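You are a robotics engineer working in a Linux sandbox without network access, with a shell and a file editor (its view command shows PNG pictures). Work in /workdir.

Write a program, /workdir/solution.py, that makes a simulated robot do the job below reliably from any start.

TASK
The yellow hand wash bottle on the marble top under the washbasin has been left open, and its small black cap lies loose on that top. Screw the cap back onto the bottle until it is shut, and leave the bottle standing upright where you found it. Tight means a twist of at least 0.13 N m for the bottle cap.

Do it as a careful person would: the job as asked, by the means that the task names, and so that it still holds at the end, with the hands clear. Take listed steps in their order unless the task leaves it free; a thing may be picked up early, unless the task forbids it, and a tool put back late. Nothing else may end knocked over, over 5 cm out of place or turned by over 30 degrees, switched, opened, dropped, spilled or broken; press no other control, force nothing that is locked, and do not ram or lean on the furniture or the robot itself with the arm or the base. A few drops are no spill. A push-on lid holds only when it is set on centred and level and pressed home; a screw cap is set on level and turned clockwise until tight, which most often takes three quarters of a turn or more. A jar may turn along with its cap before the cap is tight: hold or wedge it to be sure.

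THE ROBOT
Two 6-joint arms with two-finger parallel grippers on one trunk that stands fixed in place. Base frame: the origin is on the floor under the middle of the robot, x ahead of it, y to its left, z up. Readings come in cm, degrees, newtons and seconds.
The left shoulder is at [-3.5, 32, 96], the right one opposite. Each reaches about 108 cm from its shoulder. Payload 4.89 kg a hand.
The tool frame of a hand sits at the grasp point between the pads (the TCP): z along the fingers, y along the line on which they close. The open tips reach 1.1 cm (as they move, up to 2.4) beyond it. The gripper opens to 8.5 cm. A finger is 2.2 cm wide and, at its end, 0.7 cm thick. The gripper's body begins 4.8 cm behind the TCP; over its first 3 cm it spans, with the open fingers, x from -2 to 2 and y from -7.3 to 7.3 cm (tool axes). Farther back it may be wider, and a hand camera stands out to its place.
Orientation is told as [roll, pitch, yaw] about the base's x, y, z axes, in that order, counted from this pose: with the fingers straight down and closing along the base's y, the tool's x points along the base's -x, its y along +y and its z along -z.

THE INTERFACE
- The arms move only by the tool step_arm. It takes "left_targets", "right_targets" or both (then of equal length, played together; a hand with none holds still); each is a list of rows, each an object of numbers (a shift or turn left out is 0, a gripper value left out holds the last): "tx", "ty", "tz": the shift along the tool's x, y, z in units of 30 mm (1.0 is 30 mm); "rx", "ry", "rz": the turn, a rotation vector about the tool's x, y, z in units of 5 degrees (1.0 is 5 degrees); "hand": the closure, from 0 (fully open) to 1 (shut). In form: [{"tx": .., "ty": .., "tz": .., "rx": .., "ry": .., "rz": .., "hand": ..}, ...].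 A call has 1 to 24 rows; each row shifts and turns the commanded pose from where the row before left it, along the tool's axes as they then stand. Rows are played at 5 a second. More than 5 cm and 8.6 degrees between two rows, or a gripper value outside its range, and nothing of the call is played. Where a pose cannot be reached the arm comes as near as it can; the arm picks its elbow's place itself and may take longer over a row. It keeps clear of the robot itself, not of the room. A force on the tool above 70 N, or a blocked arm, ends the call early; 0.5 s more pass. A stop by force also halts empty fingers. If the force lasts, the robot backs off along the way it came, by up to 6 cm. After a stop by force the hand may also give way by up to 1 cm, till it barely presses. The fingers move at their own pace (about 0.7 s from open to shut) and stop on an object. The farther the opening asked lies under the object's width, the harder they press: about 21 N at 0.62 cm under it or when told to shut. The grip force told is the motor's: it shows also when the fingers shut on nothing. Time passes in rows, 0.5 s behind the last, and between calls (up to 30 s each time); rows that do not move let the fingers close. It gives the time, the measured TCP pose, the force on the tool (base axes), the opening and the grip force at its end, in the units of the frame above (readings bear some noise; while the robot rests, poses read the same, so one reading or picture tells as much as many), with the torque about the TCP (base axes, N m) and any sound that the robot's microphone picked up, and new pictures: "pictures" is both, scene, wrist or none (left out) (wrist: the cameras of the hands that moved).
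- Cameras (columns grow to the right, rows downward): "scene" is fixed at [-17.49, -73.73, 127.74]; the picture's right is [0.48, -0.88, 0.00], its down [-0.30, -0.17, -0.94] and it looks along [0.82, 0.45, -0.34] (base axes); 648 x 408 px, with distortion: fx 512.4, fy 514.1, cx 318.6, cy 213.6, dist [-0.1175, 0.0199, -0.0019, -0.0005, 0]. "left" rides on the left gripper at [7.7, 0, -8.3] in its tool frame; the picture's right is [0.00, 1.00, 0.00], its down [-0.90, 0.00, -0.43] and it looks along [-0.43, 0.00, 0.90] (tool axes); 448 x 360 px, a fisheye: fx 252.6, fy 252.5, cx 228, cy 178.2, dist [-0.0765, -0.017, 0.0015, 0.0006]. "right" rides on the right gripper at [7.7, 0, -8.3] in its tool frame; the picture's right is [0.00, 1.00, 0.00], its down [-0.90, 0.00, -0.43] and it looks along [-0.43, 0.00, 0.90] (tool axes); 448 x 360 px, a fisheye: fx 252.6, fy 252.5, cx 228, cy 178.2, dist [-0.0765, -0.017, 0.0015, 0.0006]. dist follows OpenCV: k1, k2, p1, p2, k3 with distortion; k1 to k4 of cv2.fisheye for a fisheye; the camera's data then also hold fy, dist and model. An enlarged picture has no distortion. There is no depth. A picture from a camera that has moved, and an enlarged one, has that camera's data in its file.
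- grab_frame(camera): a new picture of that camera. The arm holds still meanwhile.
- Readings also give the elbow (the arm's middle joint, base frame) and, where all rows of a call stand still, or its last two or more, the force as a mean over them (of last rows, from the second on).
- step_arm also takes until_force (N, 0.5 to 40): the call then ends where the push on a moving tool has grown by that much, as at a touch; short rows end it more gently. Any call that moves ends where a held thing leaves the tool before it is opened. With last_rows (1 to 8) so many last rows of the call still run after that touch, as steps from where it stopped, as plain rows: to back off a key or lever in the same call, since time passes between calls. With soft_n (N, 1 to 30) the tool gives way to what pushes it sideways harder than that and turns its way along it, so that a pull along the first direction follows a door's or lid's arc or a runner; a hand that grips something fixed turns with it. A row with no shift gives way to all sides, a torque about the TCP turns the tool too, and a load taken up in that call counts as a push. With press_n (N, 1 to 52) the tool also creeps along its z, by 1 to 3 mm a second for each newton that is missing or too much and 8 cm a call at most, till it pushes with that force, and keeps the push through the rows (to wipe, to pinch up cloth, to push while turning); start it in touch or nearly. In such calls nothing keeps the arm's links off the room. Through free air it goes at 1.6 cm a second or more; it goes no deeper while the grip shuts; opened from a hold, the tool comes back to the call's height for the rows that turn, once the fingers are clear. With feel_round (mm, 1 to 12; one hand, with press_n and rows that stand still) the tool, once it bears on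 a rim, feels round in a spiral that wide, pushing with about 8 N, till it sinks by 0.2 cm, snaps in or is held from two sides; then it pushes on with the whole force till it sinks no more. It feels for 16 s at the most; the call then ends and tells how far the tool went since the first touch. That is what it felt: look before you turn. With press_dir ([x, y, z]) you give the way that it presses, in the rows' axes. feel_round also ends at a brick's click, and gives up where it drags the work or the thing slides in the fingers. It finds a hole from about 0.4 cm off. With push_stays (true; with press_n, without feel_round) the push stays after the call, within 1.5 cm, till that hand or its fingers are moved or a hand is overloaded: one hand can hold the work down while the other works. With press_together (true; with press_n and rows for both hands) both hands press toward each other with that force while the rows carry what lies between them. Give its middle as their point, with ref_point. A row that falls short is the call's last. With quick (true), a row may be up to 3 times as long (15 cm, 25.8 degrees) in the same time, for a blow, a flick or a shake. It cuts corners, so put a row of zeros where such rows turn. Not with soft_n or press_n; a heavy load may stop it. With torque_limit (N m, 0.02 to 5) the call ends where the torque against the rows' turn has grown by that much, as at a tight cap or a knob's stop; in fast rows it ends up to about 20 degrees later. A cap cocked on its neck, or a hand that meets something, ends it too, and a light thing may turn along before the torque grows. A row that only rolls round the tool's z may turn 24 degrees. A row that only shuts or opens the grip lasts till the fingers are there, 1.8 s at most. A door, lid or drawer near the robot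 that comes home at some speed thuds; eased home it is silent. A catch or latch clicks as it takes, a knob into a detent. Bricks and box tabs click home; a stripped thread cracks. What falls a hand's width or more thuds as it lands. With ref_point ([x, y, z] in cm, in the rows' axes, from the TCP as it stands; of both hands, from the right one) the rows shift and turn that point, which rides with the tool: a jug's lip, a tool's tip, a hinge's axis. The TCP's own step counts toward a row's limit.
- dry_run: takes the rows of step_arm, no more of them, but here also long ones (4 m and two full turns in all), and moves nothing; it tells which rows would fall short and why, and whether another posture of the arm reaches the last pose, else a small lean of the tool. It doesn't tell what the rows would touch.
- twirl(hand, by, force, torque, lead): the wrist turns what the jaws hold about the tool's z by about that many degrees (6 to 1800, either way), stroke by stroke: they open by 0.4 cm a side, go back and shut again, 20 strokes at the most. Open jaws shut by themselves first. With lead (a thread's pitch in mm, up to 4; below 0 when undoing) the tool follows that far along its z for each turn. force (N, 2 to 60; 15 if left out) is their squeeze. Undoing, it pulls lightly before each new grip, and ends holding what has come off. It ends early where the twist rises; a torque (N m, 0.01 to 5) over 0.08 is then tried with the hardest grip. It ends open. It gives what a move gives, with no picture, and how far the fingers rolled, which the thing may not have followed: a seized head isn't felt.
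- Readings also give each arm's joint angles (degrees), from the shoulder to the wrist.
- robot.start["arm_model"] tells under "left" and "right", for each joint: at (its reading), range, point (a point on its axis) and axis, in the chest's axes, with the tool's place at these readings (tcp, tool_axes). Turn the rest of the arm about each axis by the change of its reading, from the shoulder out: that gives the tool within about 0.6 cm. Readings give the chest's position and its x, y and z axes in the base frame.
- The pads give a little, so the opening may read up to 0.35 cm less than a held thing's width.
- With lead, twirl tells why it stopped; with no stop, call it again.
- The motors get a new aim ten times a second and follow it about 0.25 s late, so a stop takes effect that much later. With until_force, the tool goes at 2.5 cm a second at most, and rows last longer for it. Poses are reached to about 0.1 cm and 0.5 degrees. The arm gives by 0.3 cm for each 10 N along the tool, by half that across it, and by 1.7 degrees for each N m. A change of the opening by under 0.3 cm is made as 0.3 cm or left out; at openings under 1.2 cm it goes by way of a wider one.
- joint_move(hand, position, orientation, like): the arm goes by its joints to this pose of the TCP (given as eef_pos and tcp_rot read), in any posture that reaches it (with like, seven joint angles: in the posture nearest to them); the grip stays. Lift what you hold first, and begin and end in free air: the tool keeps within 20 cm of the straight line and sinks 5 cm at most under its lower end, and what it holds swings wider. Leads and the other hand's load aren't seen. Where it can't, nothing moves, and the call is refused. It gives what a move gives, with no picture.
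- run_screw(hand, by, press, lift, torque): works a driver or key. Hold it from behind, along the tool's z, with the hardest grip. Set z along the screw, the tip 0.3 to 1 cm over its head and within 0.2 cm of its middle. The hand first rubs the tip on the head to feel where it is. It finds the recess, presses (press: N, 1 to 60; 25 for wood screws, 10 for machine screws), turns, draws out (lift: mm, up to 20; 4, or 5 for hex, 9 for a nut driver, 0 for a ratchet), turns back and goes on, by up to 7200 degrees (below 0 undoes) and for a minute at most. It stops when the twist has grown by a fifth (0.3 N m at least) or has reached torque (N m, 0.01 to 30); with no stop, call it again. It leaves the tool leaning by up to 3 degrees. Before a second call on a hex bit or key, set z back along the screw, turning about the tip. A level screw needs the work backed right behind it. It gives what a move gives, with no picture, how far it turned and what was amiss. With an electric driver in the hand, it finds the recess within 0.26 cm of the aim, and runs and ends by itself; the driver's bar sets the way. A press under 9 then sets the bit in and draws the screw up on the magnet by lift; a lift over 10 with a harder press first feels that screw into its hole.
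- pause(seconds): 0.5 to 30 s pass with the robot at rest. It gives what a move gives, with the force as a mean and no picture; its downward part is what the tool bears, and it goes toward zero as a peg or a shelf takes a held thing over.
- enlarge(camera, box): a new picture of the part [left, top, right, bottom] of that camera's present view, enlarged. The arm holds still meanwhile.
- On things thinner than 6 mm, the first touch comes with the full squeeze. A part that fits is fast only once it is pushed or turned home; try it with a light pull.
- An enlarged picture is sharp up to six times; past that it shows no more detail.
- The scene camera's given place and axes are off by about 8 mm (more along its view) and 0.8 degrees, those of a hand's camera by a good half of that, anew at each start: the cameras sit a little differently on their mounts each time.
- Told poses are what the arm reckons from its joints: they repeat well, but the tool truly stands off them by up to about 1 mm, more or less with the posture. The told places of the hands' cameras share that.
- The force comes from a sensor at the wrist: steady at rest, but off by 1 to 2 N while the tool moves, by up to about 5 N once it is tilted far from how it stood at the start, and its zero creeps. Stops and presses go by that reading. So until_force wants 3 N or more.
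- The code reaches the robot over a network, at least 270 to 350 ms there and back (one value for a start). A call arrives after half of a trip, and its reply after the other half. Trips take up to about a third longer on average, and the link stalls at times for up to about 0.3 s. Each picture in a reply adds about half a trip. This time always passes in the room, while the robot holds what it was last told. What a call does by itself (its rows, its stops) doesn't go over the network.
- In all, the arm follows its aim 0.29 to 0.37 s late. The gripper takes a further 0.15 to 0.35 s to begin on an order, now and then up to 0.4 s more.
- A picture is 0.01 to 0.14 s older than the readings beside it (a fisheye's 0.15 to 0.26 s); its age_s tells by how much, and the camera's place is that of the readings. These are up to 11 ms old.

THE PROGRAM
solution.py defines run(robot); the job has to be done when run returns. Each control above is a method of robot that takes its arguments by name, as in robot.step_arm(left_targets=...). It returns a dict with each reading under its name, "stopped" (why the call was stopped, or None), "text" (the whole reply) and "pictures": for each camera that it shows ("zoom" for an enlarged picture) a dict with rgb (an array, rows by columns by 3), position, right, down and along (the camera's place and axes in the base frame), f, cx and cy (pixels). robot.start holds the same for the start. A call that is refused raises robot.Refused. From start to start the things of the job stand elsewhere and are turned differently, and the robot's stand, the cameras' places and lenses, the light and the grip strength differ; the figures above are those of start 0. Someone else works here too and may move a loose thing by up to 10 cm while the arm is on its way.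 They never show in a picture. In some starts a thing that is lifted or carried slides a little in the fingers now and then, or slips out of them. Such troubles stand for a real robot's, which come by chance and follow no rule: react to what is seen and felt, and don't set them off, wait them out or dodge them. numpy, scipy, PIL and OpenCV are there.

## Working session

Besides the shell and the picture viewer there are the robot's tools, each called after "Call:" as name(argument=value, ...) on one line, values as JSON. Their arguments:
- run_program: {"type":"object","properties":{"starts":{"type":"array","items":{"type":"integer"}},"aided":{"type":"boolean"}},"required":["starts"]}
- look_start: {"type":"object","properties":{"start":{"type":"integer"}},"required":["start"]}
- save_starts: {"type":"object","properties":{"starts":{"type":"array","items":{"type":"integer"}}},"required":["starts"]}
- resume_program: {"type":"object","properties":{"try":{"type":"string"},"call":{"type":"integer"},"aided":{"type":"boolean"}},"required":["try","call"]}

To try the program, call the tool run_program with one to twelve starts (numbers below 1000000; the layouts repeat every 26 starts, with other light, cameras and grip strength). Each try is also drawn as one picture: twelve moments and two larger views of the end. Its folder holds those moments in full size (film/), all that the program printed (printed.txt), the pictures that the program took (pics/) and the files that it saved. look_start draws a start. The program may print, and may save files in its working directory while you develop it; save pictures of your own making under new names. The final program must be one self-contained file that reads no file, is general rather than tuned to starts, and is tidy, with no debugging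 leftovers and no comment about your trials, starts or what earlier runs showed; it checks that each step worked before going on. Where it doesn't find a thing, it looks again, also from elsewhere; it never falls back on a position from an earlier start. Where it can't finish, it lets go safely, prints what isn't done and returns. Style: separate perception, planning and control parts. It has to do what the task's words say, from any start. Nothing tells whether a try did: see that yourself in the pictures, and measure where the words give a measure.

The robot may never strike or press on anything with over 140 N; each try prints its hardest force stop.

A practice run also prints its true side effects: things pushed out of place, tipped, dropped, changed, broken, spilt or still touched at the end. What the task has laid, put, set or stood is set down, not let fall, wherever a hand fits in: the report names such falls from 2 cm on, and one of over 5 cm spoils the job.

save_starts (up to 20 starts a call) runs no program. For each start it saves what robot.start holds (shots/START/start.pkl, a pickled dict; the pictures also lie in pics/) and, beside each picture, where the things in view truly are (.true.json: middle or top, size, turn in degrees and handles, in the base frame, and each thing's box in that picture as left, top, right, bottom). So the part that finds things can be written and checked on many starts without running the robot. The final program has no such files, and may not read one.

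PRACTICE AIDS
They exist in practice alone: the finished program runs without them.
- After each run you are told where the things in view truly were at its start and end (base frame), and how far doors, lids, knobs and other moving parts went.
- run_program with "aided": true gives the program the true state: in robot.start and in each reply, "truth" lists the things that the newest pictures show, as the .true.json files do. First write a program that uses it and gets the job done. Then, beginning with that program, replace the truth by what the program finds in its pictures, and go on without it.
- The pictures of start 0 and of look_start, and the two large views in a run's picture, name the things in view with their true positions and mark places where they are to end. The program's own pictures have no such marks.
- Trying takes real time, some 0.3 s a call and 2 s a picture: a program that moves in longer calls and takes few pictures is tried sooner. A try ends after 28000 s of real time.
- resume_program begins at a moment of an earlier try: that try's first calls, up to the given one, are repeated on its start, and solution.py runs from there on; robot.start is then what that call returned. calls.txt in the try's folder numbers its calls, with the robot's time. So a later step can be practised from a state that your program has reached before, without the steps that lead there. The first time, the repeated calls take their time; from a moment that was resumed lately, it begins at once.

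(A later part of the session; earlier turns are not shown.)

```bash
cd /workdir; cat dev/src/11_see* dev/src/20_plan* 
```

```text
# ---------------------------------------- bottle and cap

FOOT, TOP = 0, 2                      # among the four runs of an outline; the sides lie between them
RUN_POINTS = 50
MOUNT_PLAY = 0.4                      # how far (cm, and degrees) a camera may sit off on its mount


@dataclass(frozen=True)
class Shape:
    """An upright cylinder with a rounded top edge, and how it stands out from what is behind it."""
    name: str
    radius: float
    height: float
    rounding: float
    feature: callable                 # of the colour; greater on the thing than round it
    contrast: float                   # by this much at least
    rough_match: float                # the likeness from which it counts as found: from afar,
    sharp_match: float                # and from close by
    spire: tuple = (0.0, 0.0)         # radius and height of a slimmer part that stands on it

    def outline(self, eye, feet, count):
        """Points on the silhouette, with outward and along directions, for each place of its foot."""
        feet = np.asarray(feet, float)[..., None, :]
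        towards = eye - feet
        graze = np.degrees(np.arccos(np.minimum(self.radius / np.linalg.norm(towards[..., :2], axis=-1), 0.9)))
        share, one = (np.arange(count) + 0.5) / count, np.ones(count)
        angles = np.concatenate([graze * (2 * share - 1), graze * one,
                                 graze + (360 - 2 * graze) * share, -graze * one], axis=-1)
        heights = (self.height - self.rounding) * np.concatenate([0 * one, share, one, 1 - share])
        rounding = self.rounding * np.concatenate([0 * one, one, one, one])[:, None]
        climb = np.concatenate([0 * one, one, 0 * one, -one])[:, None]
        radial = at_height(heading_vector(heading_of(towards) + angles), 0.0)
        along = np.where(climb == 0, np.cross(UP, radial), climb * UP)
        core = feet + (self.radius - rounding) * radial + heights[:, None] * UP
        outward = unit(np.cross(along, core - eye))
        outward *= np.sign(np.sum(outward * (core - feet - UP * self.height / 2), axis=-1, keepdims=True))
        return core + rounding * outward, np.array([outward, along])

    def hidden(self, stand, eye, feet, points):
        """Which points of its outline lie behind the basin or behind its own spire."""
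        feet, (radius, height) = np.asarray(feet)[..., None, :], self.spire
        return behind_basin(stand, eye, points) | behind_post(eye, points, feet[..., :2], radius, feet[..., 2] + height)


CAP = Shape("cap", CAP_RADIUS, CAP_HEIGHT, 0.15, darkness, 0.6, 0.8, 0.65)
BOTTLE = Shape("bottle", LIQUID_RADIUS, BODY_HEIGHT + 1.2, 1.5, goldness, 0.1, 0.82, 0.66, (1.4, BOTTLE_HEIGHT + 0.7))


def likeness(view, stand, shape, feet, band=0.3, count=6, in_view=0.75):
    """For each place of its foot, how well the view shows the thing there (1 at best).

    The colours are compared `band` radii inside and outside its outline. The score is
    lowered where less than the share `in_view` of the outline can be seen.
    """
    points, (outward, _) = shape.outline(view.position, feet, count)
    inside, outside = (view.colours_of(points + side * band * shape.radius * outward) for side in (-1, 1))
    contrast = np.clip(shape.feature(inside - outside) / shape.contrast, -1.0, 1.0)
    known = np.isfinite(contrast) & ~shape.hidden(stand, view.position, feet, points)
    return np.where(known, contrast, 0.0).sum(axis=-1) / np.maximum(known.sum(axis=-1), in_view * known.shape[-1])


def share_in_view(view, stand, shape, place):
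    """How much of the outline of a thing on the top is in the picture and not hidden."""
    foot = at_height(place, TOP_Z)
    points = shape.outline(view.position, foot, 12)[0]
    return np.mean(np.isfinite(view.colours_of(points)[:, 0]) & ~shape.hidden(stand, view.position, foot, points))


def find_thing(views, stand, shape):
    """Roughly where on the top the bottle or the cap stands, or None."""
    step = 0.2 * shape.radius
    grid = at_height(stand.to_base(grid_of(TOP_LOW - 1.0, TOP_HIGH + 1.0, step)), TOP_Z)
    free = stand.has_room(grid, -1.0, shape.radius - 1.5)
    maps = np.zeros((len(views), *free.shape))
    maps[:, free] = [np.maximum(likeness(view, stand, shape, grid[free]), 0.0) for view in views]
    agreement = ndimage.maximum_filter(maps ** 3, (1, int(4.0 / step), int(4.0 / step))).sum(axis=0)
    distances = np.array([np.linalg.norm(view.position - grid, axis=-1) for view in views])
    merit = ndimage.gaussian_filter(maps, (0, 1, 1)) + agreement - distances / 150
    best = np.unravel_index(np.where(maps >= shape.rough_match, merit, -np.inf).argmax(), maps.shape)
    return grid[best[1:]][:2] if maps[best] >= shape.rough_match else None


def best_match(view, stand, shape, near, radii=1.4):
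    """The highest sharp-edged likeness within so many radii of a place on the top, and where it is."""
    reach = radii * shape.radius
    places = near + grid_of([-reach] * 2, [reach] * 2, 0.056 * shape.radius).reshape(-1, 2)
    pixel = np.linalg.norm(at_height(near, TOP_Z) - view.position) / view.focal[0]
    scores = likeness(view, stand, shape, at_height(places, TOP_Z), max(0.1, 1.5 * pixel / shape.radius), 12, 0.3)
    return scores.max(), places[scores > scores.max() - 0.01].mean(axis=0)


def locate(view, stand, shape, expected):
    """Where on the top one view from close by shows the bottle or the cap, or None."""
    guesses = [place for place in (expected, find_thing([view], stand, shape)) if place is not None]
    score, place = max((best_match(view, stand, shape, guess) for guess in guesses),
                       key=lambda match: match[0], default=(0.0, None))
    return place if score >= shape.sharp_match else None


def spot_fallen_cap(view, stand):
    """Where on the top one view from close by shows a dark spot as large as the cap; or None."""
    places = stand.to_base(grid_of(TOP_LOW - 1.0, TOP_HIGH + 1.0, 0.25))
    places = places[stand.has_room(places, -1.0, -0.3)]
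    scores = likeness(view, stand, CAP, at_height(places, TOP_Z), band=0.5)
    return places[scores.argmax()] if scores.max() > 0.92 else None


def is_still_there(view, stand, shape, expected):
    """Whether the view bears out, as far as it can, that a thing stands where it is expected."""
    share = share_in_view(view, stand, shape, expected)
    there, thereabouts = (best_match(view, stand, shape, expected, radii)[0] for radii in (0.3, 1.4))
    return share < 0.1 or there >= max(0.9 * shape.sharp_match * min(1.0, share / 0.3), thereabouts - 0.08)


@dataclass
class Sighting:
    """The edges of a thing in one view, and where its foot is by that view alone."""
    view: View
    shape: Shape
    foot: np.ndarray
    pixels: np.ndarray
    normals: np.ndarray
    found: np.ndarray

    def misfits(self, foot, mount=None):
        """How far (cm) the edges are from the outline of the thing with its foot there."""
        view = self.view if mount is None else self.view.mounted(mount)
        points = self.shape.outline(view.position, foot, RUN_POINTS)[0][self.found]
        across = np.sum((view.project(points) - self.pixels[self.found]) * self.normals[self.found], axis=1)
        return np.nan_to_num(across, nan=1e3) * np.linalg.norm(points - view.position, axis=1) / view.focal[0]


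def sight(view, stand, shape, foot, runs, firmness):
    """Fits these runs of a thing's outline to a view, starting at `foot`; None if they do not fit.

    `firmness` is how strongly the foot is held at its height.
    """
    height = foot[2]
    pixel = np.linalg.norm(foot - view.position) / view.focal[0]
    for share in (0.3, 0.15, 0.07):
        reach = max(share * shape.radius, 2.5 * pixel)
        points, directions = shape.outline(view.position, foot, RUN_POINTS)
        pixels, normals, found = find_edges(view, points, directions, reach / pixel, shape.feature, shape.contrast / 40)
        wanted = np.isin(np.arange(len(points)) // RUN_POINTS, runs) & ~shape.hidden(stand, view.position, foot, points)
        enough = max(0.3 * wanted.sum(), 15)
        found &= wanted
        if found.sum() < enough:
            return None
        seen = Sighting(view, shape, foot, pixels, normals, found)
        foot = least_squares(lambda at: np.append(seen.misfits(at), firmness * (at[2] - height)), foot,
                             loss="cauchy", f_scale=reach / 5, x_scale=0.1).x
    seen.foot = foot
    seen.found[seen.found] = np.abs(seen.misfits(foot)) < max(0.03 * shape.radius, pixel)
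    return seen if seen.found.sum() >= enough else None


def sight_lying_cap(view, stand, near):
    """Sights the cap on the top by the far edge of its lid, which has neither ribs nor a shadow."""
    feet = at_height(near + grid_of([-2.4, -2.4], [2.4, 2.4], 0.12).reshape(-1, 2), TOP_Z)
    scores = likeness(view, stand, CAP, feet)
    if scores.max() < 0.57:
        return None
    return sight(view, stand, CAP, feet[scores > scores.max() - 0.035].mean(axis=0), [TOP], 1.0)


def match_lying_cap(view, near, axis, reach, band):
    """The highest likeness of the cap's silhouette round a place, if its axis is this; and where it is."""
    middle, around = resting_middle(near, axis[2]), ring(1.0, 36)
    sight_line = unit(middle - view.position)
    across = unit(np.cross(sight_line, view.axes[:, 1]))
    outward = around @ [across, np.cross(sight_line, across)]
    radii = (cap_extent(outward @ axis) / np.maximum(around @ around.T, 1e-6)).min(axis=1)
    middles = middle + at_height(grid_of([-reach] * 2, [reach] * 2, band / 2).reshape(-1, 1, 2), 0.0)
    inside, outside = (view.colours_of(middles + (radii + side * band)[:, None] * outward) for side in (-1, 1))
    scores = np.nan_to_num(np.clip(darkness(inside - outside) / CAP.contrast, -1.0, 1.0)).mean(axis=1)
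    return scores.max(), middles[scores > scores.max() - 0.01, 0, :2].mean(axis=0)


def shows_hollow(view, place):
    """Whether the upper face of the cap is far darker than its wall, as its hollow is and its lid is not."""
    away = CAP_RADIUS * heading_vector(heading_of(place - view.position[:2]) + np.linspace(-50.0, 50.0, 21))
    face = view.colours_of(at_height(place + 0.65 * away, TOP_Z + CAP_HEIGHT))
    wall = view.colours_of(at_height(place - away, TOP_Z + CAP_HEIGHT / 2))
    return known_mean(darkness(face - wall)) > 0.85


def examine_cap(views, near):
    """Where the cap lies and its axis from the open end to the lid (either way, on its side); or None.

    It takes a steep view to tell how the cap lies, and a close one, the last, to tell where.
    """
    matches = []
    for axis in [UP, *at_height(heading_vector(np.arange(0.0, 180.0, 10.0)), 0.0)]:
        rough = match_lying_cap(views[-1], near, axis, 2.4, 0.4)[1]
        scores, places = zip(*(match_lying_cap(view, rough, axis, 0.6, 0.1) for view in views))
        matches.append((np.mean(scores), places[-1], axis))
    score, place, axis = max(matches, key=lambda match: match[0])
    if score < 0.5:
        return None
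    return place, -UP if axis is UP and shows_hollow(views[-1], place) else axis


def measure_held_cap(view, stand):
    """Where the foot of the cap is between the fingers, in the tool's axes; or None."""
    guesses = [view.tcp + view.tool @ [slid, 0.0, CAP_BELOW_TCP + slid] for slid in (0.0, -0.3, 0.3, -0.6, 0.6)]
    fits = [seen for foot in guesses if (seen := sight(view, stand, CAP, foot, [FOOT, TOP], 0.0))]
    best = max(fits, key=lambda seen: seen.found.sum(), default=None)
    return None if best is None or best.found.sum() < 1.3 * RUN_POINTS else (best.foot - view.tcp) @ view.tool


def fit_mount(sightings):
    """The cap's place and the camera's mount that explain all the sightings, and the worst misfit."""
    def misfits(guess):
        edges = [seen.misfits(guess[:3], guess[3:]) / np.sqrt(seen.found.sum()) for seen in sightings]
        return np.concatenate([np.concatenate(edges) / 0.005, guess[3:] / MOUNT_PLAY, [(guess[2] - TOP_Z) / 0.1]])

    fit = least_squares(misfits, [*sightings[-1].foot[:2], TOP_Z, *np.zeros(6)], x_scale=0.1).x
    return fit[:2], fit[3:], max(np.abs(seen.misfits(fit[:3], fit[3:])).mean() for seen in sightings)


def flank_evidence(view, bottle):
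    """Headings from the camera, and how much like the bottle's left and right flank each looks.

    A flank is a band of upright edges, as wide as the clear wall, that ends at the silhouette.
    """
    away = bottle - view.position[:2]
    distance, step = np.sqrt(away @ away - BOTTLE_RADIUS ** 2), 0.005
    headings = heading_of(away) + np.degrees(np.arange(-3.6, 3.6, step) / distance)
    places = at_height(view.position[:2] + distance * heading_vector(headings), TOP_Z)
    colours = view.colours_of(places + np.arange(8.0, 11.7, 0.05)[:, None, None] * UP)
    slopes = np.gradient(ndimage.convolve1d(colours, np.ones(15) / 15, axis=0), step, axis=1)
    strength = np.nan_to_num(known_mean(np.linalg.norm(slopes, axis=2), axis=0))
    across = np.arange(-24, 25) * step
    band = np.exp(-0.5 * ((across + 0.03) / 0.035) ** 2) - 0.5 * np.exp(-0.5 * ((across - 0.065) / 0.02) ** 2)
    return headings, [ndimage.correlate1d(strength / (strength + 2.0), band[::side] / band.sum()) for side in (1, -1)]


def measure_bottle(views, near):
    """The bottle's axis from close views all round it, or None."""
    places = near + grid_of([-0.7, -0.7], [0.7, 0.7], 0.008).reshape(-1, 1, 2)
    radii = BOTTLE_RADIUS + np.arange(-0.13, 0.09, 0.01)
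    scores = []
    for view in views:
        headings, flanks = flank_evidence(view, near)
        away = places - view.position[:2]
        middle = headings[0] + (heading_of(away) - headings[0]) % 360.0
        half = np.degrees(np.arcsin(radii / np.linalg.norm(away, axis=-1)))
        scores += [np.interp(middle + side * half, headings, flank) for side, flank in zip((1, -1), flanks)]
    score = np.mean(scores, axis=0).max(axis=1)
    return places[score.argmax(), 0] if score.max() > 0.6 else None


# ======================================================================================
# Planning
# ======================================================================================

PINCH_OPENING = 3.8                   # round the cap or the neck
HOLD_OPENING = 6.4                    # round the bottle's body
CAP_GRIP_Z = TOP_Z + CAP_BELOW_TCP    # TCP heights: holding the cap as it lies on the top,
CAP_LOOK_Z = TOP_Z + 4.6              # looking at it from close by,
NECK_LOOK_Z = NECK_TOP_Z + 3.7        # and hovering over the neck
CARRY_LIFT = 0.8
SAFE_TOPPLE = (31.0, 16.0, 1.0)       # how far off upright, its side or its lid the cap may be let go
STAYING_GAP = 0.6                     # the least gap for the arms: to work where the bottle stands,
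CHOSEN_GAP = 1.0                      # and at a place that it is carried to

WRIST_SPHERES = 4                     # the last of a hand's spheres
UPPER_ARM, FOREARM_END, WRIST_LINKS = slice(0, 8), slice(15, 20), slice(20, None)     # among an arm's spheres


def box_distance(points, low, high):
    outside = np.maximum(low - points, points - high)
    return np.linalg.norm(np.maximum(outside, 0), axis=-1) + np.minimum(outside.max(axis=-1), 0)


def post_distance(points, xy, radius, top):
    """Signed distance to an upright cylinder that ends at the height `top`."""
    side = np.linalg.norm(points[..., :2] - xy, axis=-1) - radius
    above = points[..., 2] - top
    return np.hypot(np.maximum(side, 0), np.maximum(above, 0)) + np.minimum(np.maximum(side, above), 0)


def hand_spheres(opening):
    """Spheres [x, y, z, radius] in the tool frame that make up the gripper with its camera."""
    tip, half = tip_reach(opening), opening / 2
    knuckle = np.array([half + 1.7, tip - 5.6])
    elbow = np.array([3.75 + 0.28 * opening, -6.3 - 0.26 * opening])
    finger = [(0.75, half + 0.38, tip - 0.35, 0.35)]
    finger += [(0.4, half + 0.7, tip - back, 0.7) for back in (1.4, 2.6, 3.8)]
    finger += [(0.8, *(knuckle + share * (elbow - knuckle)), 1.2) for share in (0.0, 0.33, 0.67, 1.0)]
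    spheres = [(sx * x, sy * y, z, r) for x, y, z, r in finger for sx in (-1, 1) for sy in (-1, 1)]
    for side in (-1, 1):
        spheres += [(0, side, -7.2, 2.4), (7.7, 0.7 * side, -9.4, 1.8),
                    (-4.2, side, -9.4, 1.3), (-4.2, side, -11.3, 1.3)]
    spheres += [(5, 0, -11.7, 1.2), (0, 0, -11, 3.8), (0, 0, -14, 3.8), (0, 0, -17, 3.8),
                (0, 0, -20.5, 4.3), (0, 0, -24, 4.6), (0, 0, -26.5, 4.6)]
    return np.array(spheres, float)


def placed_hand(poses, opening):
    spheres = np.tile(hand_spheres(opening), (len(poses), 1, 1))
    spheres[..., :3] = spheres[..., :3] @ tool_axes(poses).transpose(0, 2, 1) + poses[:, None, :3]
    return spheres


def sphere_gaps(spheres, others):
    """For each of the spheres, the distance from its middle to the nearest of the others."""
    between = np.linalg.norm(spheres[..., None, :3] - others[..., None, :, :3], axis=-1)
    return (between - others[..., None, :, 3]).min(axis=-1)


class ArmModel:
    """Closed-form kinematics of one arm in the posture that it starts in (elbow up)."""

    def __init__(self, start, side):
        model = start["arm_model"][side]
        points, axes = np.array(model["point"]), np.array(model["axis"])
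        self.mirror = 1.0 if side == "right" else -1.0
        self.base = np.array(start["chest position"]) + points[0] @ np.array(start["chest axes"])
        self.upper = np.linalg.norm(np.cross(points[3] - points[0], axes[1]))
        self.fore = np.linalg.norm(np.cross(points[4] - points[3], axes[1]))
        self.offset = abs((points[5] - points[0]) @ axes[1])
        self.link = abs((points[6] - points[5]) @ axes[5])
        self.tool = abs((np.array(model["tcp"]) - points[5]) @ axes[6])
        self.ranges = np.delete(np.array(model["range"]), 2, axis=0) + [5.0, -5.0]
        self.ranges[2, 0] = 18.0          # neither a stretched elbow
        self.ranges[4] = 20.0, 155.0      # nor a straight wrist

    def bearing(self, point):
        """The yaw at which the wrist roll is in the middle of its range, fingers down at `point`."""
        away = np.asarray(point)[..., :2] - self.base[:2]
        sine = np.clip(self.offset / np.linalg.norm(away, axis=-1), -1, 1)
        return heading_of(away) - self.mirror * np.degrees(np.arcsin(sine))

    def natural_yaw(self, point, yaw):
        """The same direction as `yaw`, counted so that the wrist roll can get there."""
        return self.bearing(point) + wrap(yaw - self.bearing(point))

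    def solve(self, poses):
        """Joint angles and link spheres for each of the poses."""
        axes = tool_axes(poses)
        fingers = axes[:, :, 2]
        wrist = poses[:, :3] - self.tool * fingers
        bearing = self.bearing(wrist)
        ahead = at_height(heading_vector(bearing), 0.0)
        inward = self.mirror * np.cross(UP, ahead)
        link = self.mirror * unit(np.cross(fingers, inward))
        bend = wrist - self.link * link
        forward, height = np.sum((bend - self.base) * ahead, axis=1), bend[:, 2] - self.base[2]
        cosine = (forward ** 2 + height ** 2 - self.upper ** 2 - self.fore ** 2) / (2 * self.upper * self.fore)
        elbow = np.arccos(np.clip(cosine, -1, 1))
        shoulder = np.arctan2(forward, height) - np.arctan2(self.fore * np.sin(elbow),
                                                            self.upper + self.fore * np.cos(elbow))
        pitch = shoulder + elbow + np.arctan2(link[:, 2], np.sum(link * ahead, axis=1))
        swing = np.arccos(np.clip(np.sum(fingers * inward, axis=1), -1, 1))
        roll = np.degrees(np.arctan2(np.sum(link * axes[:, :, 1], axis=1), -np.sum(link * axes[:, :, 0], axis=1)))
        level_roll = bearing - poses[:, 5]
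        roll = level_roll + wrap(roll - level_roll)
        joints = np.column_stack([self.mirror * bearing, np.degrees([shoulder, elbow, pitch, swing]).T,
                                  self.mirror * roll])

        knee = self.base + self.upper * (np.sin(shoulder)[:, None] * ahead + np.cos(shoulder)[:, None] * UP)
        side = self.offset * inward
        links = [(self.base + side, knee + side, 6.5, 8), (knee + side, knee, 6.5, 3),
                 (knee, bend - side, 5.5, 9), (bend - 1.1 * side, bend, 5.0, 4), (bend, wrist, 4.8, 3)]
        spheres = [np.insert(np.linspace(a, b, count, axis=1), 3, radius, axis=2) for a, b, radius, count in links]
        return joints, np.concatenate(spheres, axis=1)

    def reaches(self, poses):
        """Whether the arm takes all the poses within its joints' ranges and clear of itself."""
        poses = np.atleast_2d(poses)
        joints, links = self.solve(poses)
        if not np.all((joints > self.ranges[:, 0]) & (joints < self.ranges[:, 1])):
            return False
        hand = placed_hand(poses, HOLD_OPENING)
        fingers, wrist = hand[:, :-WRIST_SPHERES], np.concatenate([hand, links[:, WRIST_LINKS]], axis=1)
        return bool(np.all(sphere_gaps(fingers, links[:, FOREARM_END]) > fingers[..., 3] + 2.3)
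                    and np.all(sphere_gaps(wrist, links[:, UPPER_ARM]) > wrist[..., 3] + 3.6))

    def spheres(self, poses, opening):
        """All spheres of hand and arm in the base frame, for each of the poses."""
        poses = np.atleast_2d(poses)
        return np.concatenate([placed_hand(poses, opening), self.solve(poses)[1]], axis=1)


class Obstacles:
    """What an arm has to keep clear of: the room and, where given, bottle, cap and the other arm."""

    def __init__(self, stand, bottle=None, cap=None, other_arm=None):
        self.stand, self.bottle, self.cap, self.other_arm = stand, bottle, cap, other_arm

    def clearance(self, arm, poses, opening):
        """The least gap over all the poses; minus infinity if the arm cannot take one of them."""
        if not arm.reaches(poses):
            return -np.inf
        spheres = arm.spheres(poses, opening)
        points, own = spheres[..., :3], self.stand.to_own(spheres[..., :3])
        gaps = [box_distance(own, *box) for box in FIXTURES.values()]
        gaps += [post_distance(own, 0.0, BASIN_RADIUS, RIM_Z), box_distance(points, *ROBOT_BEAM)]
        if self.bottle is not None:
            gaps.append(post_distance(points, self.bottle, BOTTLE_RADIUS, TOP_Z + BODY_HEIGHT + 0.5))
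            gaps.append(post_distance(points, self.bottle, CAP_RADIUS, NECK_TOP_Z + 0.6))
        if self.cap is not None:
            gaps.append(post_distance(points, self.cap, CAP_RADIUS, TOP_Z + CAP_HEIGHT))
        if self.other_arm is not None:
            gaps.append(sphere_gaps(spheres, self.other_arm) - 1.0)
        return float((np.min(gaps, axis=0) - spheres[..., 3]).min())

    def path_clearance(self, arm, waypoints, opening, from_outside=False):
        """The least gap along the waypoints; `from_outside` lets the path begin out of the usual reach."""
        poses = subdivide(waypoints, 1.5, 8.0)
        while from_outside and len(poses) > 1 and not arm.reaches(poses[0]) and \
                np.linalg.norm(poses[0, :3] - waypoints[0][:3]) < 6.0:
            poses = poses[1:]
        return self.clearance(arm, poses, opening)
```

```bash
cd /workdir; cat dev/src/21_plan* dev/src/30_control* 
```

```text
def best_of(candidates, least):
    """The candidate of the highest merit among the (gap, cost, candidate) whose gap is enough."""
    fitting = [(min(gap, 2.0) - cost, item) for gap, cost, item in candidates if gap >= least]
    return max(fitting, key=lambda entry: entry[0])[1] if fitting else None


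def plan_route(arm, obstacles, start, goal, opening, margin):
    """Waypoints from start to goal that keep clear of the obstacles, by the margin if they can; or None."""
    def detours():
        yield []
        for height in (*(max(start[2], goal[2]) + np.array([0.0, 3.0, 7.0])), 100.0, 106.0, 113.0):
            over_start, over_goal = raised(start, height - start[2]), raised(goal, height - goal[2])
            yield from ([over_start], [over_goal], [over_start, over_goal])
        for back in (5.0, 10.0, 16.0):
            out, into = advanced(start, -back), advanced(goal, -back)
            yield from ([out], [into], [raised(into, back)], [raised(out, back)], [out, into])
        sampler = np.random.default_rng(0)
        for _ in range(120):
            via = start + sampler.uniform(0.1, 0.9) * (goal - start)
            via[:3] += sampler.uniform([-18, -18, -4], [18, 18, 20])
            via[3:5] *= sampler.uniform(0.3, 1.0)
            yield [advanced(start, -sampler.uniform(0, 5)), via]

    at_start, at_goal = (obstacles.clearance(arm, pose, opening) for pose in (start, goal))
    if at_goal < 0.0:
        return None
    wanted = min(margin, at_goal - 0.15, at_start - 0.15 if np.isfinite(at_start) else margin)
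    tried = []
    for detour in detours():
        gap = obstacles.path_clearance(arm, [start, *detour, goal], opening, from_outside=True)
        if gap >= wanted:
            return [*detour, goal]
        tried.append((gap, 0.0, [*detour, goal]))
    return best_of(tried, 0.4)


def plan_way_out(arm, stand, start):
    """The nearest pose straight out from the wall at which the open hand is well clear of the fixtures."""
    poses = [shifted(start, at_height(-back * heading_vector(stand.yaw), 0.0)) for back in np.arange(0.0, 21.0, 2.0)]
    return max(poses, key=lambda pose: min(Obstacles(stand).clearance(arm, pose[None], FULL_OPENING), 4.0))


def plan_parking(arm, other, stand):
    """A pose on the arm's own side, as far as may be out of the other arm's way over the top; or None."""
    over_top = [make_pose([*corner, z], other.bearing(corner) + turn) for corner in top_corners(stand)
                for z in (CAP_LOOK_Z, NECK_LOOK_Z) for turn in (-90.0, 0.0, 90.0)]
    visits = [other.spheres(pose, FULL_OPENING)[0] for pose in over_top + survey_poses(stand) if other.reaches(pose)]
    obstacles = Obstacles(stand, other_arm=np.vstack(visits) if visits else None)
    candidates = []
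    for outward in np.arange(-60.0, 61.0, 15.0):
        for nearer in (0.0, 6.0):
            pose = make_pose([*(arm.base[:2] + (40.0 - nearer) * heading_vector(-arm.mirror * outward)), 113.0], 0.0)
            if Obstacles(stand).clearance(arm, pose, FULL_OPENING) >= 1.0:
                cost = (abs(outward) + nearer) / 100
                candidates.append((obstacles.clearance(arm, pose, FULL_OPENING) - 3.0, cost, pose))
    return best_of(candidates, -np.inf)


def plan_cap_grip(arm, obstacles, cap):
    """The least, the best and the greatest yaw at which the cap can be taken from above; or None."""
    yaws = arm.bearing(cap) + np.arange(-150.0, 151.0, 7.5)
    gaps = np.array([obstacles.path_clearance(
        arm, [make_pose([*cap, NECK_LOOK_Z], yaw), make_pose([*cap, CAP_GRIP_Z + 1.2], yaw)], PINCH_OPENING)
        for yaw in yaws])
    if gaps.max() < 0.3:
        return None
    stretches, _ = ndimage.label(gaps >= min(0.6, gaps.max()))
    roomy = ndimage.uniform_filter1d(np.clip(gaps, -1.0, 1.2), 5) - 0.001 * np.abs(yaws - yaws.mean())
    best = np.argmax(np.where(stretches > 0, roomy, -np.inf))
    free = yaws[stretches == stretches[best]]
    return max(free[0], yaws[best] - 45.0), yaws[best], min(free[-1], yaws[best] + 45.0)


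def screwing_poses(arm, spot, heights):
    yaws = arm.bearing(spot) + np.linspace(-160.0, 160.0, 11)
    return np.array([make_pose([*spot, z], yaw) for z in heights for yaw in yaws])


def can_screw_at(arm, stand, spot, least):
    poses = screwing_poses(arm, spot, (NECK_TOP_Z + 1.3, NECK_LOOK_Z + 0.5))
    return Obstacles(stand).clearance(arm, poses, PINCH_OPENING) >= least


def plan_hold(holder, capper, stand, spot, least):
    """The pose in which the holder grips the bottle's body from the side, under the capper; or None."""
    swept = capper.spheres(screwing_poses(capper, spot, [NECK_TOP_Z + 1.3]), PINCH_OPENING)
    obstacles = Obstacles(stand, other_arm=np.unique(swept.reshape(-1, 4).round(1), axis=0))
    candidates = []
    for yaw in holder.bearing(spot) + np.arange(-75.0, 76.0, 5.0):
        for lean in (70.0, 62.0):
            grip = make_pose([*spot, TOP_Z + 8.4], yaw, lean, ahead=1.2)
            path = np.array([advanced(grip, -back) for back in (0.0, 3.0, 7.0)])
            if Obstacles(stand).clearance(holder, path, HOLD_OPENING) >= least:
                cost = abs(yaw - holder.bearing(spot)) / 150 + (70.0 - lean) / 50
                candidates.append((obstacles.clearance(holder, path, HOLD_OPENING), cost, grip))
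    return best_of(candidates, least)


def eased_spot(stand, xy, from_basin=0.5, from_wall=0.8):
    """The nearest place where the bottle keeps these gaps to the basin and the wall."""
    own = stand.to_own(xy)
    own *= np.maximum(1.0, (BASIN_RADIUS + BOTTLE_RADIUS + from_basin) / np.linalg.norm(own, axis=-1, keepdims=True))
    own[..., 0] = np.minimum(own[..., 0], TOP_HIGH[0] - BOTTLE_RADIUS - from_wall)
    return stand.to_base(own)


def plan_track(stand, start, goal, cap=None):
    """Places along which the bottle goes, just above the top and round the basin; or None."""
    count = int(np.linalg.norm(goal - start) / 1.5) + 2
    track = np.vstack([start, eased_spot(stand, np.linspace(start, goal, count), 0.9, 1.0), goal])
    if cap is not None and np.linalg.norm(track - cap, axis=1).min() < BOTTLE_RADIUS + CAP_RADIUS + 0.5:
        return None
    return track


def plan_carry(arm, obstacles, track):
    """The pose in which to take the bottle by its top so as to carry it along the track; or None."""
    facing = heading_of(obstacles.stand.centre - track[0])
    candidates = []
    for lean in (0.0, 12.0, 20.0, 28.0, 36.0, 44.0):
        for yaw in arm.bearing(track[0]) + np.arange(-90.0, 91.0, 10.0):
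            grip = make_pose([*track[0], NECK_TOP_Z - 0.55], yaw, lean, ahead=1.2)
            along = [shifted(grip, at_height(xy - track[0], CARRY_LIFT)) for xy in track]
            ends = [grip, raised(along[-1], -CARRY_LIFT)]
            poses = np.array(along + [advanced(end, -back) for end in ends for back in (0.0, 2.0, 4.0)])
            cost = lean / 60 + abs(yaw - arm.bearing(track[0])) / 400 + abs(wrap(yaw - facing)) / 1000
            candidates.append((obstacles.clearance(arm, poses, PINCH_OPENING), cost, grip))
    return best_of(candidates, 0.4)


def free_spots(stand, near):
    """Places on the same side of the basin where the bottle stands safely, the nearest first."""
    grid = grid_of(TOP_LOW, TOP_HIGH, 0.75).reshape(-1, 2)
    spots = stand.to_base(grid[grid[:, 1] * stand.to_own(near)[1] > 0])
    spots = spots[stand.has_room(spots, BOTTLE_RADIUS + 0.1, BOTTLE_RADIUS + 0.7)]
    spots = spots[np.argsort(np.linalg.norm(spots - near, axis=1))]
    chosen = []
    for spot in spots:
        if all(np.linalg.norm(spot - other) > 1.9 for other in chosen):
            chosen.append(spot)
    return chosen


@dataclass
class WorkPlan:
    """Which hand takes the cap, and where the bottle has to stand for it to be set on."""
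    capper: str
    capping_spot: np.ndarray


def plan_holding_spot(holder, capper, stand, bottle):
    """The place nearest to the bottle where both hands can work on it, or None."""
    for spot in [bottle, *free_spots(stand, bottle)]:
        least = STAYING_GAP if spot is bottle else CHOSEN_GAP
        if can_screw_at(capper, stand, spot, least) and plan_hold(holder, capper, stand, spot, least) is not None:
            return spot
    return None


def plan_work(arms, stand, bottle, cap, favoured):
    """The plan that moves the bottle least, keeping to the favoured hand if that costs little; or None."""
    def can_cap_at(arm, spot):
        if not can_screw_at(arm, stand, spot, STAYING_GAP if spot is bottle else CHOSEN_GAP):
            return False
        if spot is not bottle:
            track = plan_track(stand, bottle, spot, cap)
            if track is None or plan_carry(arm, Obstacles(stand, cap=cap), track) is None:
                return False
        return plan_cap_grip(arm, Obstacles(stand, spot), cap) is not None

    plans = []
    for capper, holder in (("left", "right"), ("right", "left")):
        arm = arms[capper]
        if plan_cap_grip(arm, Obstacles(stand), cap) is None:
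            continue
        first = next((spot for spot in [bottle, *free_spots(stand, bottle)] if can_cap_at(arm, spot)), None)
        second = None if first is None else plan_holding_spot(arms[holder], arm, stand, first)
        if second is not None:
            moves = np.linalg.norm([first - bottle, second - first], axis=1)
            cost = moves.sum() + 15.0 * np.count_nonzero(moves) - 14.0 * (capper == favoured)
            plans.append((cost, WorkPlan(capper, first)))
    return min(plans, key=lambda entry: entry[0])[1] if plans else None


def survey_poses(stand):
    """Poses from which a hand's camera overlooks the top: both strips beside the basin and the front."""
    views = [([-14, -23, 108], 0, 15), ([-24, -4, 110], 0, 0), ([-14, 23, 108], 0, 15),
             ([-4, -27, 106], 40, 20), ([-20, -16, 104], -30, 0), ([-20, 16, 104], 30, 0)]
    return [make_pose(stand.to_base(point), stand.yaw + yaw, lean) for point, yaw, lean in views]


def plan_view(arm, camera, stand, things):
    """A pose high over the top from which the camera has all the (shape, place) in plain view; or None."""
    middle = np.mean([place for _, place in things], axis=0)
    candidates = []
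    for back in (0.0, 5.0, 10.0, 16.0, 23.0):
        point = at_height(middle - back * heading_vector(stand.yaw), NECK_LOOK_Z + 3.0)
        for turn in (0.0, -30.0, 30.0, -60.0, 60.0):
            for lean in (0.0, 18.0):
                pose = make_pose(point, arm.natural_yaw(point, heading_of(stand.centre - middle) + turn), lean)
                gap = Obstacles(stand).clearance(arm, pose, PINCH_OPENING)
                if gap >= 1.0:
                    view = camera.carried_to(pose)
                    view.mask_spheres(placed_hand(pose[None], PINCH_OPENING)[0])
                    share = min(share_in_view(view, stand, shape, place) for shape, place in things)
                    candidates.append((gap, back / 20 + abs(turn) / 150 + lean / 100 - 10.0 * share, pose))
    return best_of(candidates, 1.0)


def bottle_viewing_yaws(arm, stand, bottle):
    """Three yaws, far apart, at which the camera looks down the bottle without the basin in between."""
    middle = heading_of(stand.centre - bottle)
    yaws = [arm.natural_yaw(bottle, middle + turn) for turn in (-75.0, 0.0, 75.0)]
    return sorted(np.clip(yaws, arm.bearing(bottle) - 160.0, arm.bearing(bottle) + 160.0))


def next_try(misses, yaw):
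    """Where to try the cap next, from the measured neck, given where it has not dropped on.

    The camera is least sure of the held cap along its line of sight, that is, towards the yaw.
    """
    step, play = 0.01, 0.055
    grid = grid_of([-0.35, -0.35], [0.355, 0.355], step)
    doubt = grid @ heading_vector(np.array([yaw, yaw + 90.0])).T / [0.1, 0.06]
    belief = (1.0 + np.sum(doubt ** 2, axis=-1)) ** -2.0
    for miss in misses:
        belief[np.linalg.norm(grid - miss, axis=-1) < play] *= 0.15
    chance = ndimage.gaussian_filter(belief, 0.5 * play / step)
    return grid[np.unravel_index(chance.argmax(), chance.shape)]


def top_corners(stand):
    """The roomy places on the top, between its corners and the basin."""
    low, high = TOP_LOW + 5.0, TOP_HIGH - 5.0
    return stand.to_base([(x, y) for x in (low[0], high[0]) for y in (low[1], high[1])])


def cap_spots(stand, bottle, near):
    """The free corners of the top, where the cap can be laid down or turned over, the nearest first."""
    return sorted((spot for spot in top_corners(stand) if np.linalg.norm(spot - bottle) > 6.0),
                  key=lambda spot: np.linalg.norm(spot - near))


def cap_stances(arm, obstacles, place, yaws):
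    """The (gap, yaw, lean) in which the fingers get at a cap there, their closing line being level."""
    stances = []
    for yaw in yaws:
        for lean in np.arange(-60.0, 61.0, 15.0):
            pose = make_pose([*place, TOP_Z + 2.0], yaw, lean, ahead=2.3)
            gap = obstacles.clearance(arm, np.array([pose, advanced(pose, -3.0), raised(pose, 2.0)]), PINCH_OPENING)
            if gap >= 0.5:
                stances.append((gap, yaw, lean))
    return stances


def cap_seat(leans, heights):
    """Where between the pads (tool axes) the cap's middle keeps the leaning fingers off the top; or None."""
    seats = grid_of([-0.6, 1.8], [0.65, 2.5], 0.05).reshape(-1, 2)
    cosine, sine = heading_vector(np.array(leans)).T
    depths = (tip_reach(2 * CAP_RADIUS) - seats[:, 1:]) * cosine + FINGER_WIDTH / 2 * np.abs(sine) - seats[:, :1] * sine
    room = (np.array(heights) - depths).min(axis=1)
    best = np.argmax(10.0 * np.minimum(room, 0.2) - seats[:, 1] - np.abs(seats[:, 0]) / 2)
    return np.insert(seats[best], 1, 0.0) if room[best] > 0.12 else None


def cap_turnings(takings, layings, axis):
    """The ways to take the cap and lay it down again so that it comes to rest.

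    Each is (quarter turns still to go, effort, taking, laying, pitch), where pitch is the angle from
    upright to the cap's axis as it is laid down, towards the hand's yaw.
    """
    for taking in takings:
        gap, yaw, lean = taking
        pitch = np.degrees(np.arctan2(axis[:2] @ heading_vector(yaw), axis[2]))
        if abs(axis[:2] @ heading_vector(yaw + 90.0)) < 0.1:
            for laying in layings:
                end_gap, end_yaw, end_lean = laying
                end_pitch = wrap(pitch + lean - end_lean)
                quarters = round(abs(end_pitch) / 90.0)
                topple = abs(abs(end_pitch) - 90.0 * quarters)
                if topple < SAFE_TOPPLE[quarters]:
                    effort = topple / 30 + abs(end_yaw - yaw) / 200 + np.hypot(lean, end_lean) / 100
                    yield quarters, effort - min(gap, end_gap, 1.0), taking, laying, end_pitch


def plan_cap_move(arm, obstacles, cap, axis, spot):
    """Poses to take the cap and to lay it on the spot, as near upright as may be; or None.

    The third item is its axis as it is laid down.
    """
    around = np.arange(-165.0, 166.0, 15.0)
    sideways = [arm.natural_yaw(cap, heading_of(side * axis)) for side in (1, -1)]
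    takings = cap_stances(arm, obstacles, cap, arm.bearing(cap) + around if abs(axis[2]) > 0.5 else sideways)
    layings = cap_stances(arm, obstacles, spot, arm.bearing(spot) + around)
    for quarters, _, (_, yaw, lean), (_, end_yaw, end_lean), pitch in sorted(cap_turnings(takings, layings, axis)):
        on_side = at_height(np.sign(pitch) * heading_vector(end_yaw), 0.0)
        if quarters == 1 and not any(turning[0] == 0 for turning in cap_turnings(layings, layings, on_side)):
            continue
        middles = resting_middle(cap, axis[2]), resting_middle(spot, np.cos(np.radians(pitch)))
        seat = cap_seat([lean, end_lean], [middle[2] - TOP_Z for middle in middles])
        if seat is not None:
            take, lay = make_pose(middles[0], yaw, lean), make_pose(middles[1], end_yaw, end_lean)
            take, lay = (shifted(pose, -tool_axes(pose) @ seat) for pose in (take, lay))
            return take, lay, tool_axes(lay) @ tool_axes(take).T @ axis
    return None


def plan_cap_looks(arm, obstacles, cap):
    """A high and a low pose from which the camera looks at the cap past the basin; or None."""
    def look(heights):
        candidates = []
        for back in heights:
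            for turn in (0.0, -30.0, 30.0, -60.0, 60.0):
                for lean in (0.0, 15.0):
                    pose = make_pose([*cap, TOP_Z], arm.natural_yaw(cap, facing + turn), lean, ahead=back)
                    cost = back / 4 + abs(turn) / 100 + lean / 10
                    candidates.append((obstacles.clearance(arm, pose[None], PINCH_OPENING), cost, pose))
        return best_of(candidates, 1.0)

    facing, high = heading_of(obstacles.stand.centre - cap), NECK_LOOK_Z - TOP_Z
    steep = look([high])
    return None if steep is None else (steep, look([6.0, 11.0, high]))


# ======================================================================================
# Control
# ======================================================================================

class Hand:
    """Moves one arm through poses, takes pictures with its camera and keeps its latest readings."""

    def __init__(self, robot, side):
        self.robot, self.side = robot, side
        self.model = ArmModel(robot.start, side)
        self.reply = robot.start
        self.aim = np.zeros(6)
        self.aim = self.pose
        self.camera = View(robot.start["pictures"][side], self.pose)
        self.mount = np.zeros(6)
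        self.restart_calibration()

    def restart_calibration(self):
        """Drops the sightings of the cap, which tell how the camera sits only while the cap lies still."""
        self.cap_sightings, self.is_calibrated = [], False

    def reading(self, name):
        return self.reply[f"{self.side}_{name}"]

    @property
    def pose(self):
        axes = Rotation.from_euler("xyz", self.reading("tcp_rot"), degrees=True).as_matrix() @ FINGERS_DOWN
        return pose_from_axes(self.reading("eef_pos"), axes, self.aim[5])

    @property
    def opening(self):
        return self.reading("gripper_width")

    def spheres(self):
        return self.model.spheres(self.pose, self.opening)[0]

    def step(self, rows, **options):
        self.reply = self.robot.step_arm(**{f"{self.side}_targets": rows}, **options)
        return self.reply["stopped"]

    def rest(self):
        self.reply = self.robot.pause(seconds=0.5)

    def play(self, poses, **options):
        """Plays the poses, one a row; tells why it was stopped, if it was."""
        poses = np.vstack([self.aim, poses])
        axes = tool_axes(poses)
        shifts = np.einsum("nij,ni->nj", axes[:-1], np.diff(poses[:, :3], axis=0)) / 3.0
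        turns = Rotation.from_matrix(axes[:-1].transpose(0, 2, 1) @ axes[1:]).as_rotvec(degrees=True) / 5.0
        rows = [dict(zip(("tx", "ty", "tz", "rx", "ry", "rz"), map(float, row))) for row in np.hstack([shifts, turns])]
        for first in range(0, len(rows), 24):
            stopped = self.step(rows[first:first + 24], **options)
            self.aim = poses[min(first + 24, len(rows))]
            if stopped:
                self.aim = self.pose
                return stopped
        if "press_n" in options:
            self.aim = self.pose
        return None

    def move(self, *waypoints, speed=14.0, turn_speed=38.0):
        """Goes through free air and checks that it arrives."""
        self.check_arrival(self.play(subdivide([self.aim, *waypoints], speed / 5, turn_speed / 5)[1:]))

    def check_arrival(self, stopped):
        error = self.pose - self.aim
        if np.linalg.norm(error[:3]) > 0.3 or np.abs(error[3:]).max() > 1.0:
            self.aim = self.pose
        if stopped or np.linalg.norm(error[:3]) > 1.0 or np.abs(error[3:]).max() > 4.0:
            raise Setback(f"the {self.side} hand did not arrive ({stopped or 'it fell short'})")

    def settle(self, goal):
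        """Comes to rest within 0.3 mm of a nearby pose, if the sticking joints let it."""
        aim = goal
        self.move(aim, aim, speed=4.0)
        for _ in range(8):
            error = at_height((self.pose - goal)[:2], 0.0)
            if np.linalg.norm(error) < 0.03:
                return
            aim = shifted(aim, -0.4 * error)
            self.move(shifted(aim, -0.12 * unit(error)), aim, aim)

    def feel(self, goal, force=4.0, speed=0.8):
        """Goes slowly towards a pose; tells whether it touched something on the way."""
        start = self.aim
        stopped = self.play(subdivide([start, goal], speed / 5, 2.0)[1:], until_force=force)
        if stopped:
            way = goal - start
            self.aim = start + way * ((self.pose - start)[:3] @ way[:3]) / (way[:3] @ way[:3])
        else:
            self.check_arrival(stopped)
        return bool(stopped)

    def set_opening(self, opening):
        if abs(opening - self.opening) > 0.2:
            self.step([{"hand": float(1.0 - opening / FULL_OPENING)}])

    def grip(self, narrowest, widest, gently=False):
        """Shuts the fingers and checks that they hold something of the expected width."""
        self.set_opening(narrowest - 0.15 if gently else 0.0)
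        if not narrowest <= self.opening <= widest:
            raise Setback(f"the {self.side} hand shut to {self.opening:.1f} cm")

    def back_off(self, opening, by):
        """Lets go and draws back along the fingers."""
        self.set_opening(opening)
        self.move(advanced(self.aim, -by), speed=6.0)

    def twirl(self, by, torque):
        """Screws (clockwise above 0) stroke by stroke, up to a torque; tells how far the fingers rolled."""
        lead = np.copysign(10 * THREAD_PITCH, by)
        self.reply = self.robot.twirl(hand=self.side, by=float(by), force=60.0, torque=torque, lead=float(lead))
        self.aim[5] = self.model.bearing(self.pose)
        self.aim = self.pose
        return self.reply["fingers rolled"]

    def twist(self):
        """The torque at rest with which the tool is urged anticlockwise, seen from above."""
        self.rest()
        return self.reading("torque")[2]

    def picture(self):
        self.rest()
        picture = self.robot.grab_frame(camera=self.side)["pictures"][self.side]
        return View(picture, self.pose).mounted(self.mount)

    def close_up(self, shape, foot, margin):
        """An enlarged view that takes in a thing with its foot there, and a margin round it."""
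        self.rest()
        corners = [at_height(foot[:2] + ring(shape.radius + margin, 12), foot[2] + z) for z in (0.0, shape.height)]
        pixels = self.camera.mounted(self.mount).carried_to(self.pose).project(np.vstack(corners))
        size = np.array(self.camera.masked.shape[::-1])
        pixels = np.clip(np.nan_to_num(pixels), 0, size)
        half = int(np.clip(np.ptp(pixels, axis=0).max() / 2, 38, size.min() / 2))
        middle = np.clip((pixels.min(axis=0) + pixels.max(axis=0)) // 2, half, size - half)
        box = [int(side) for side in (*(middle - half), *(middle + half))]
        picture = self.robot.enlarge(camera=self.side, box=box)["pictures"]["zoom"]
        return View(picture, self.pose).mounted(self.mount)
```

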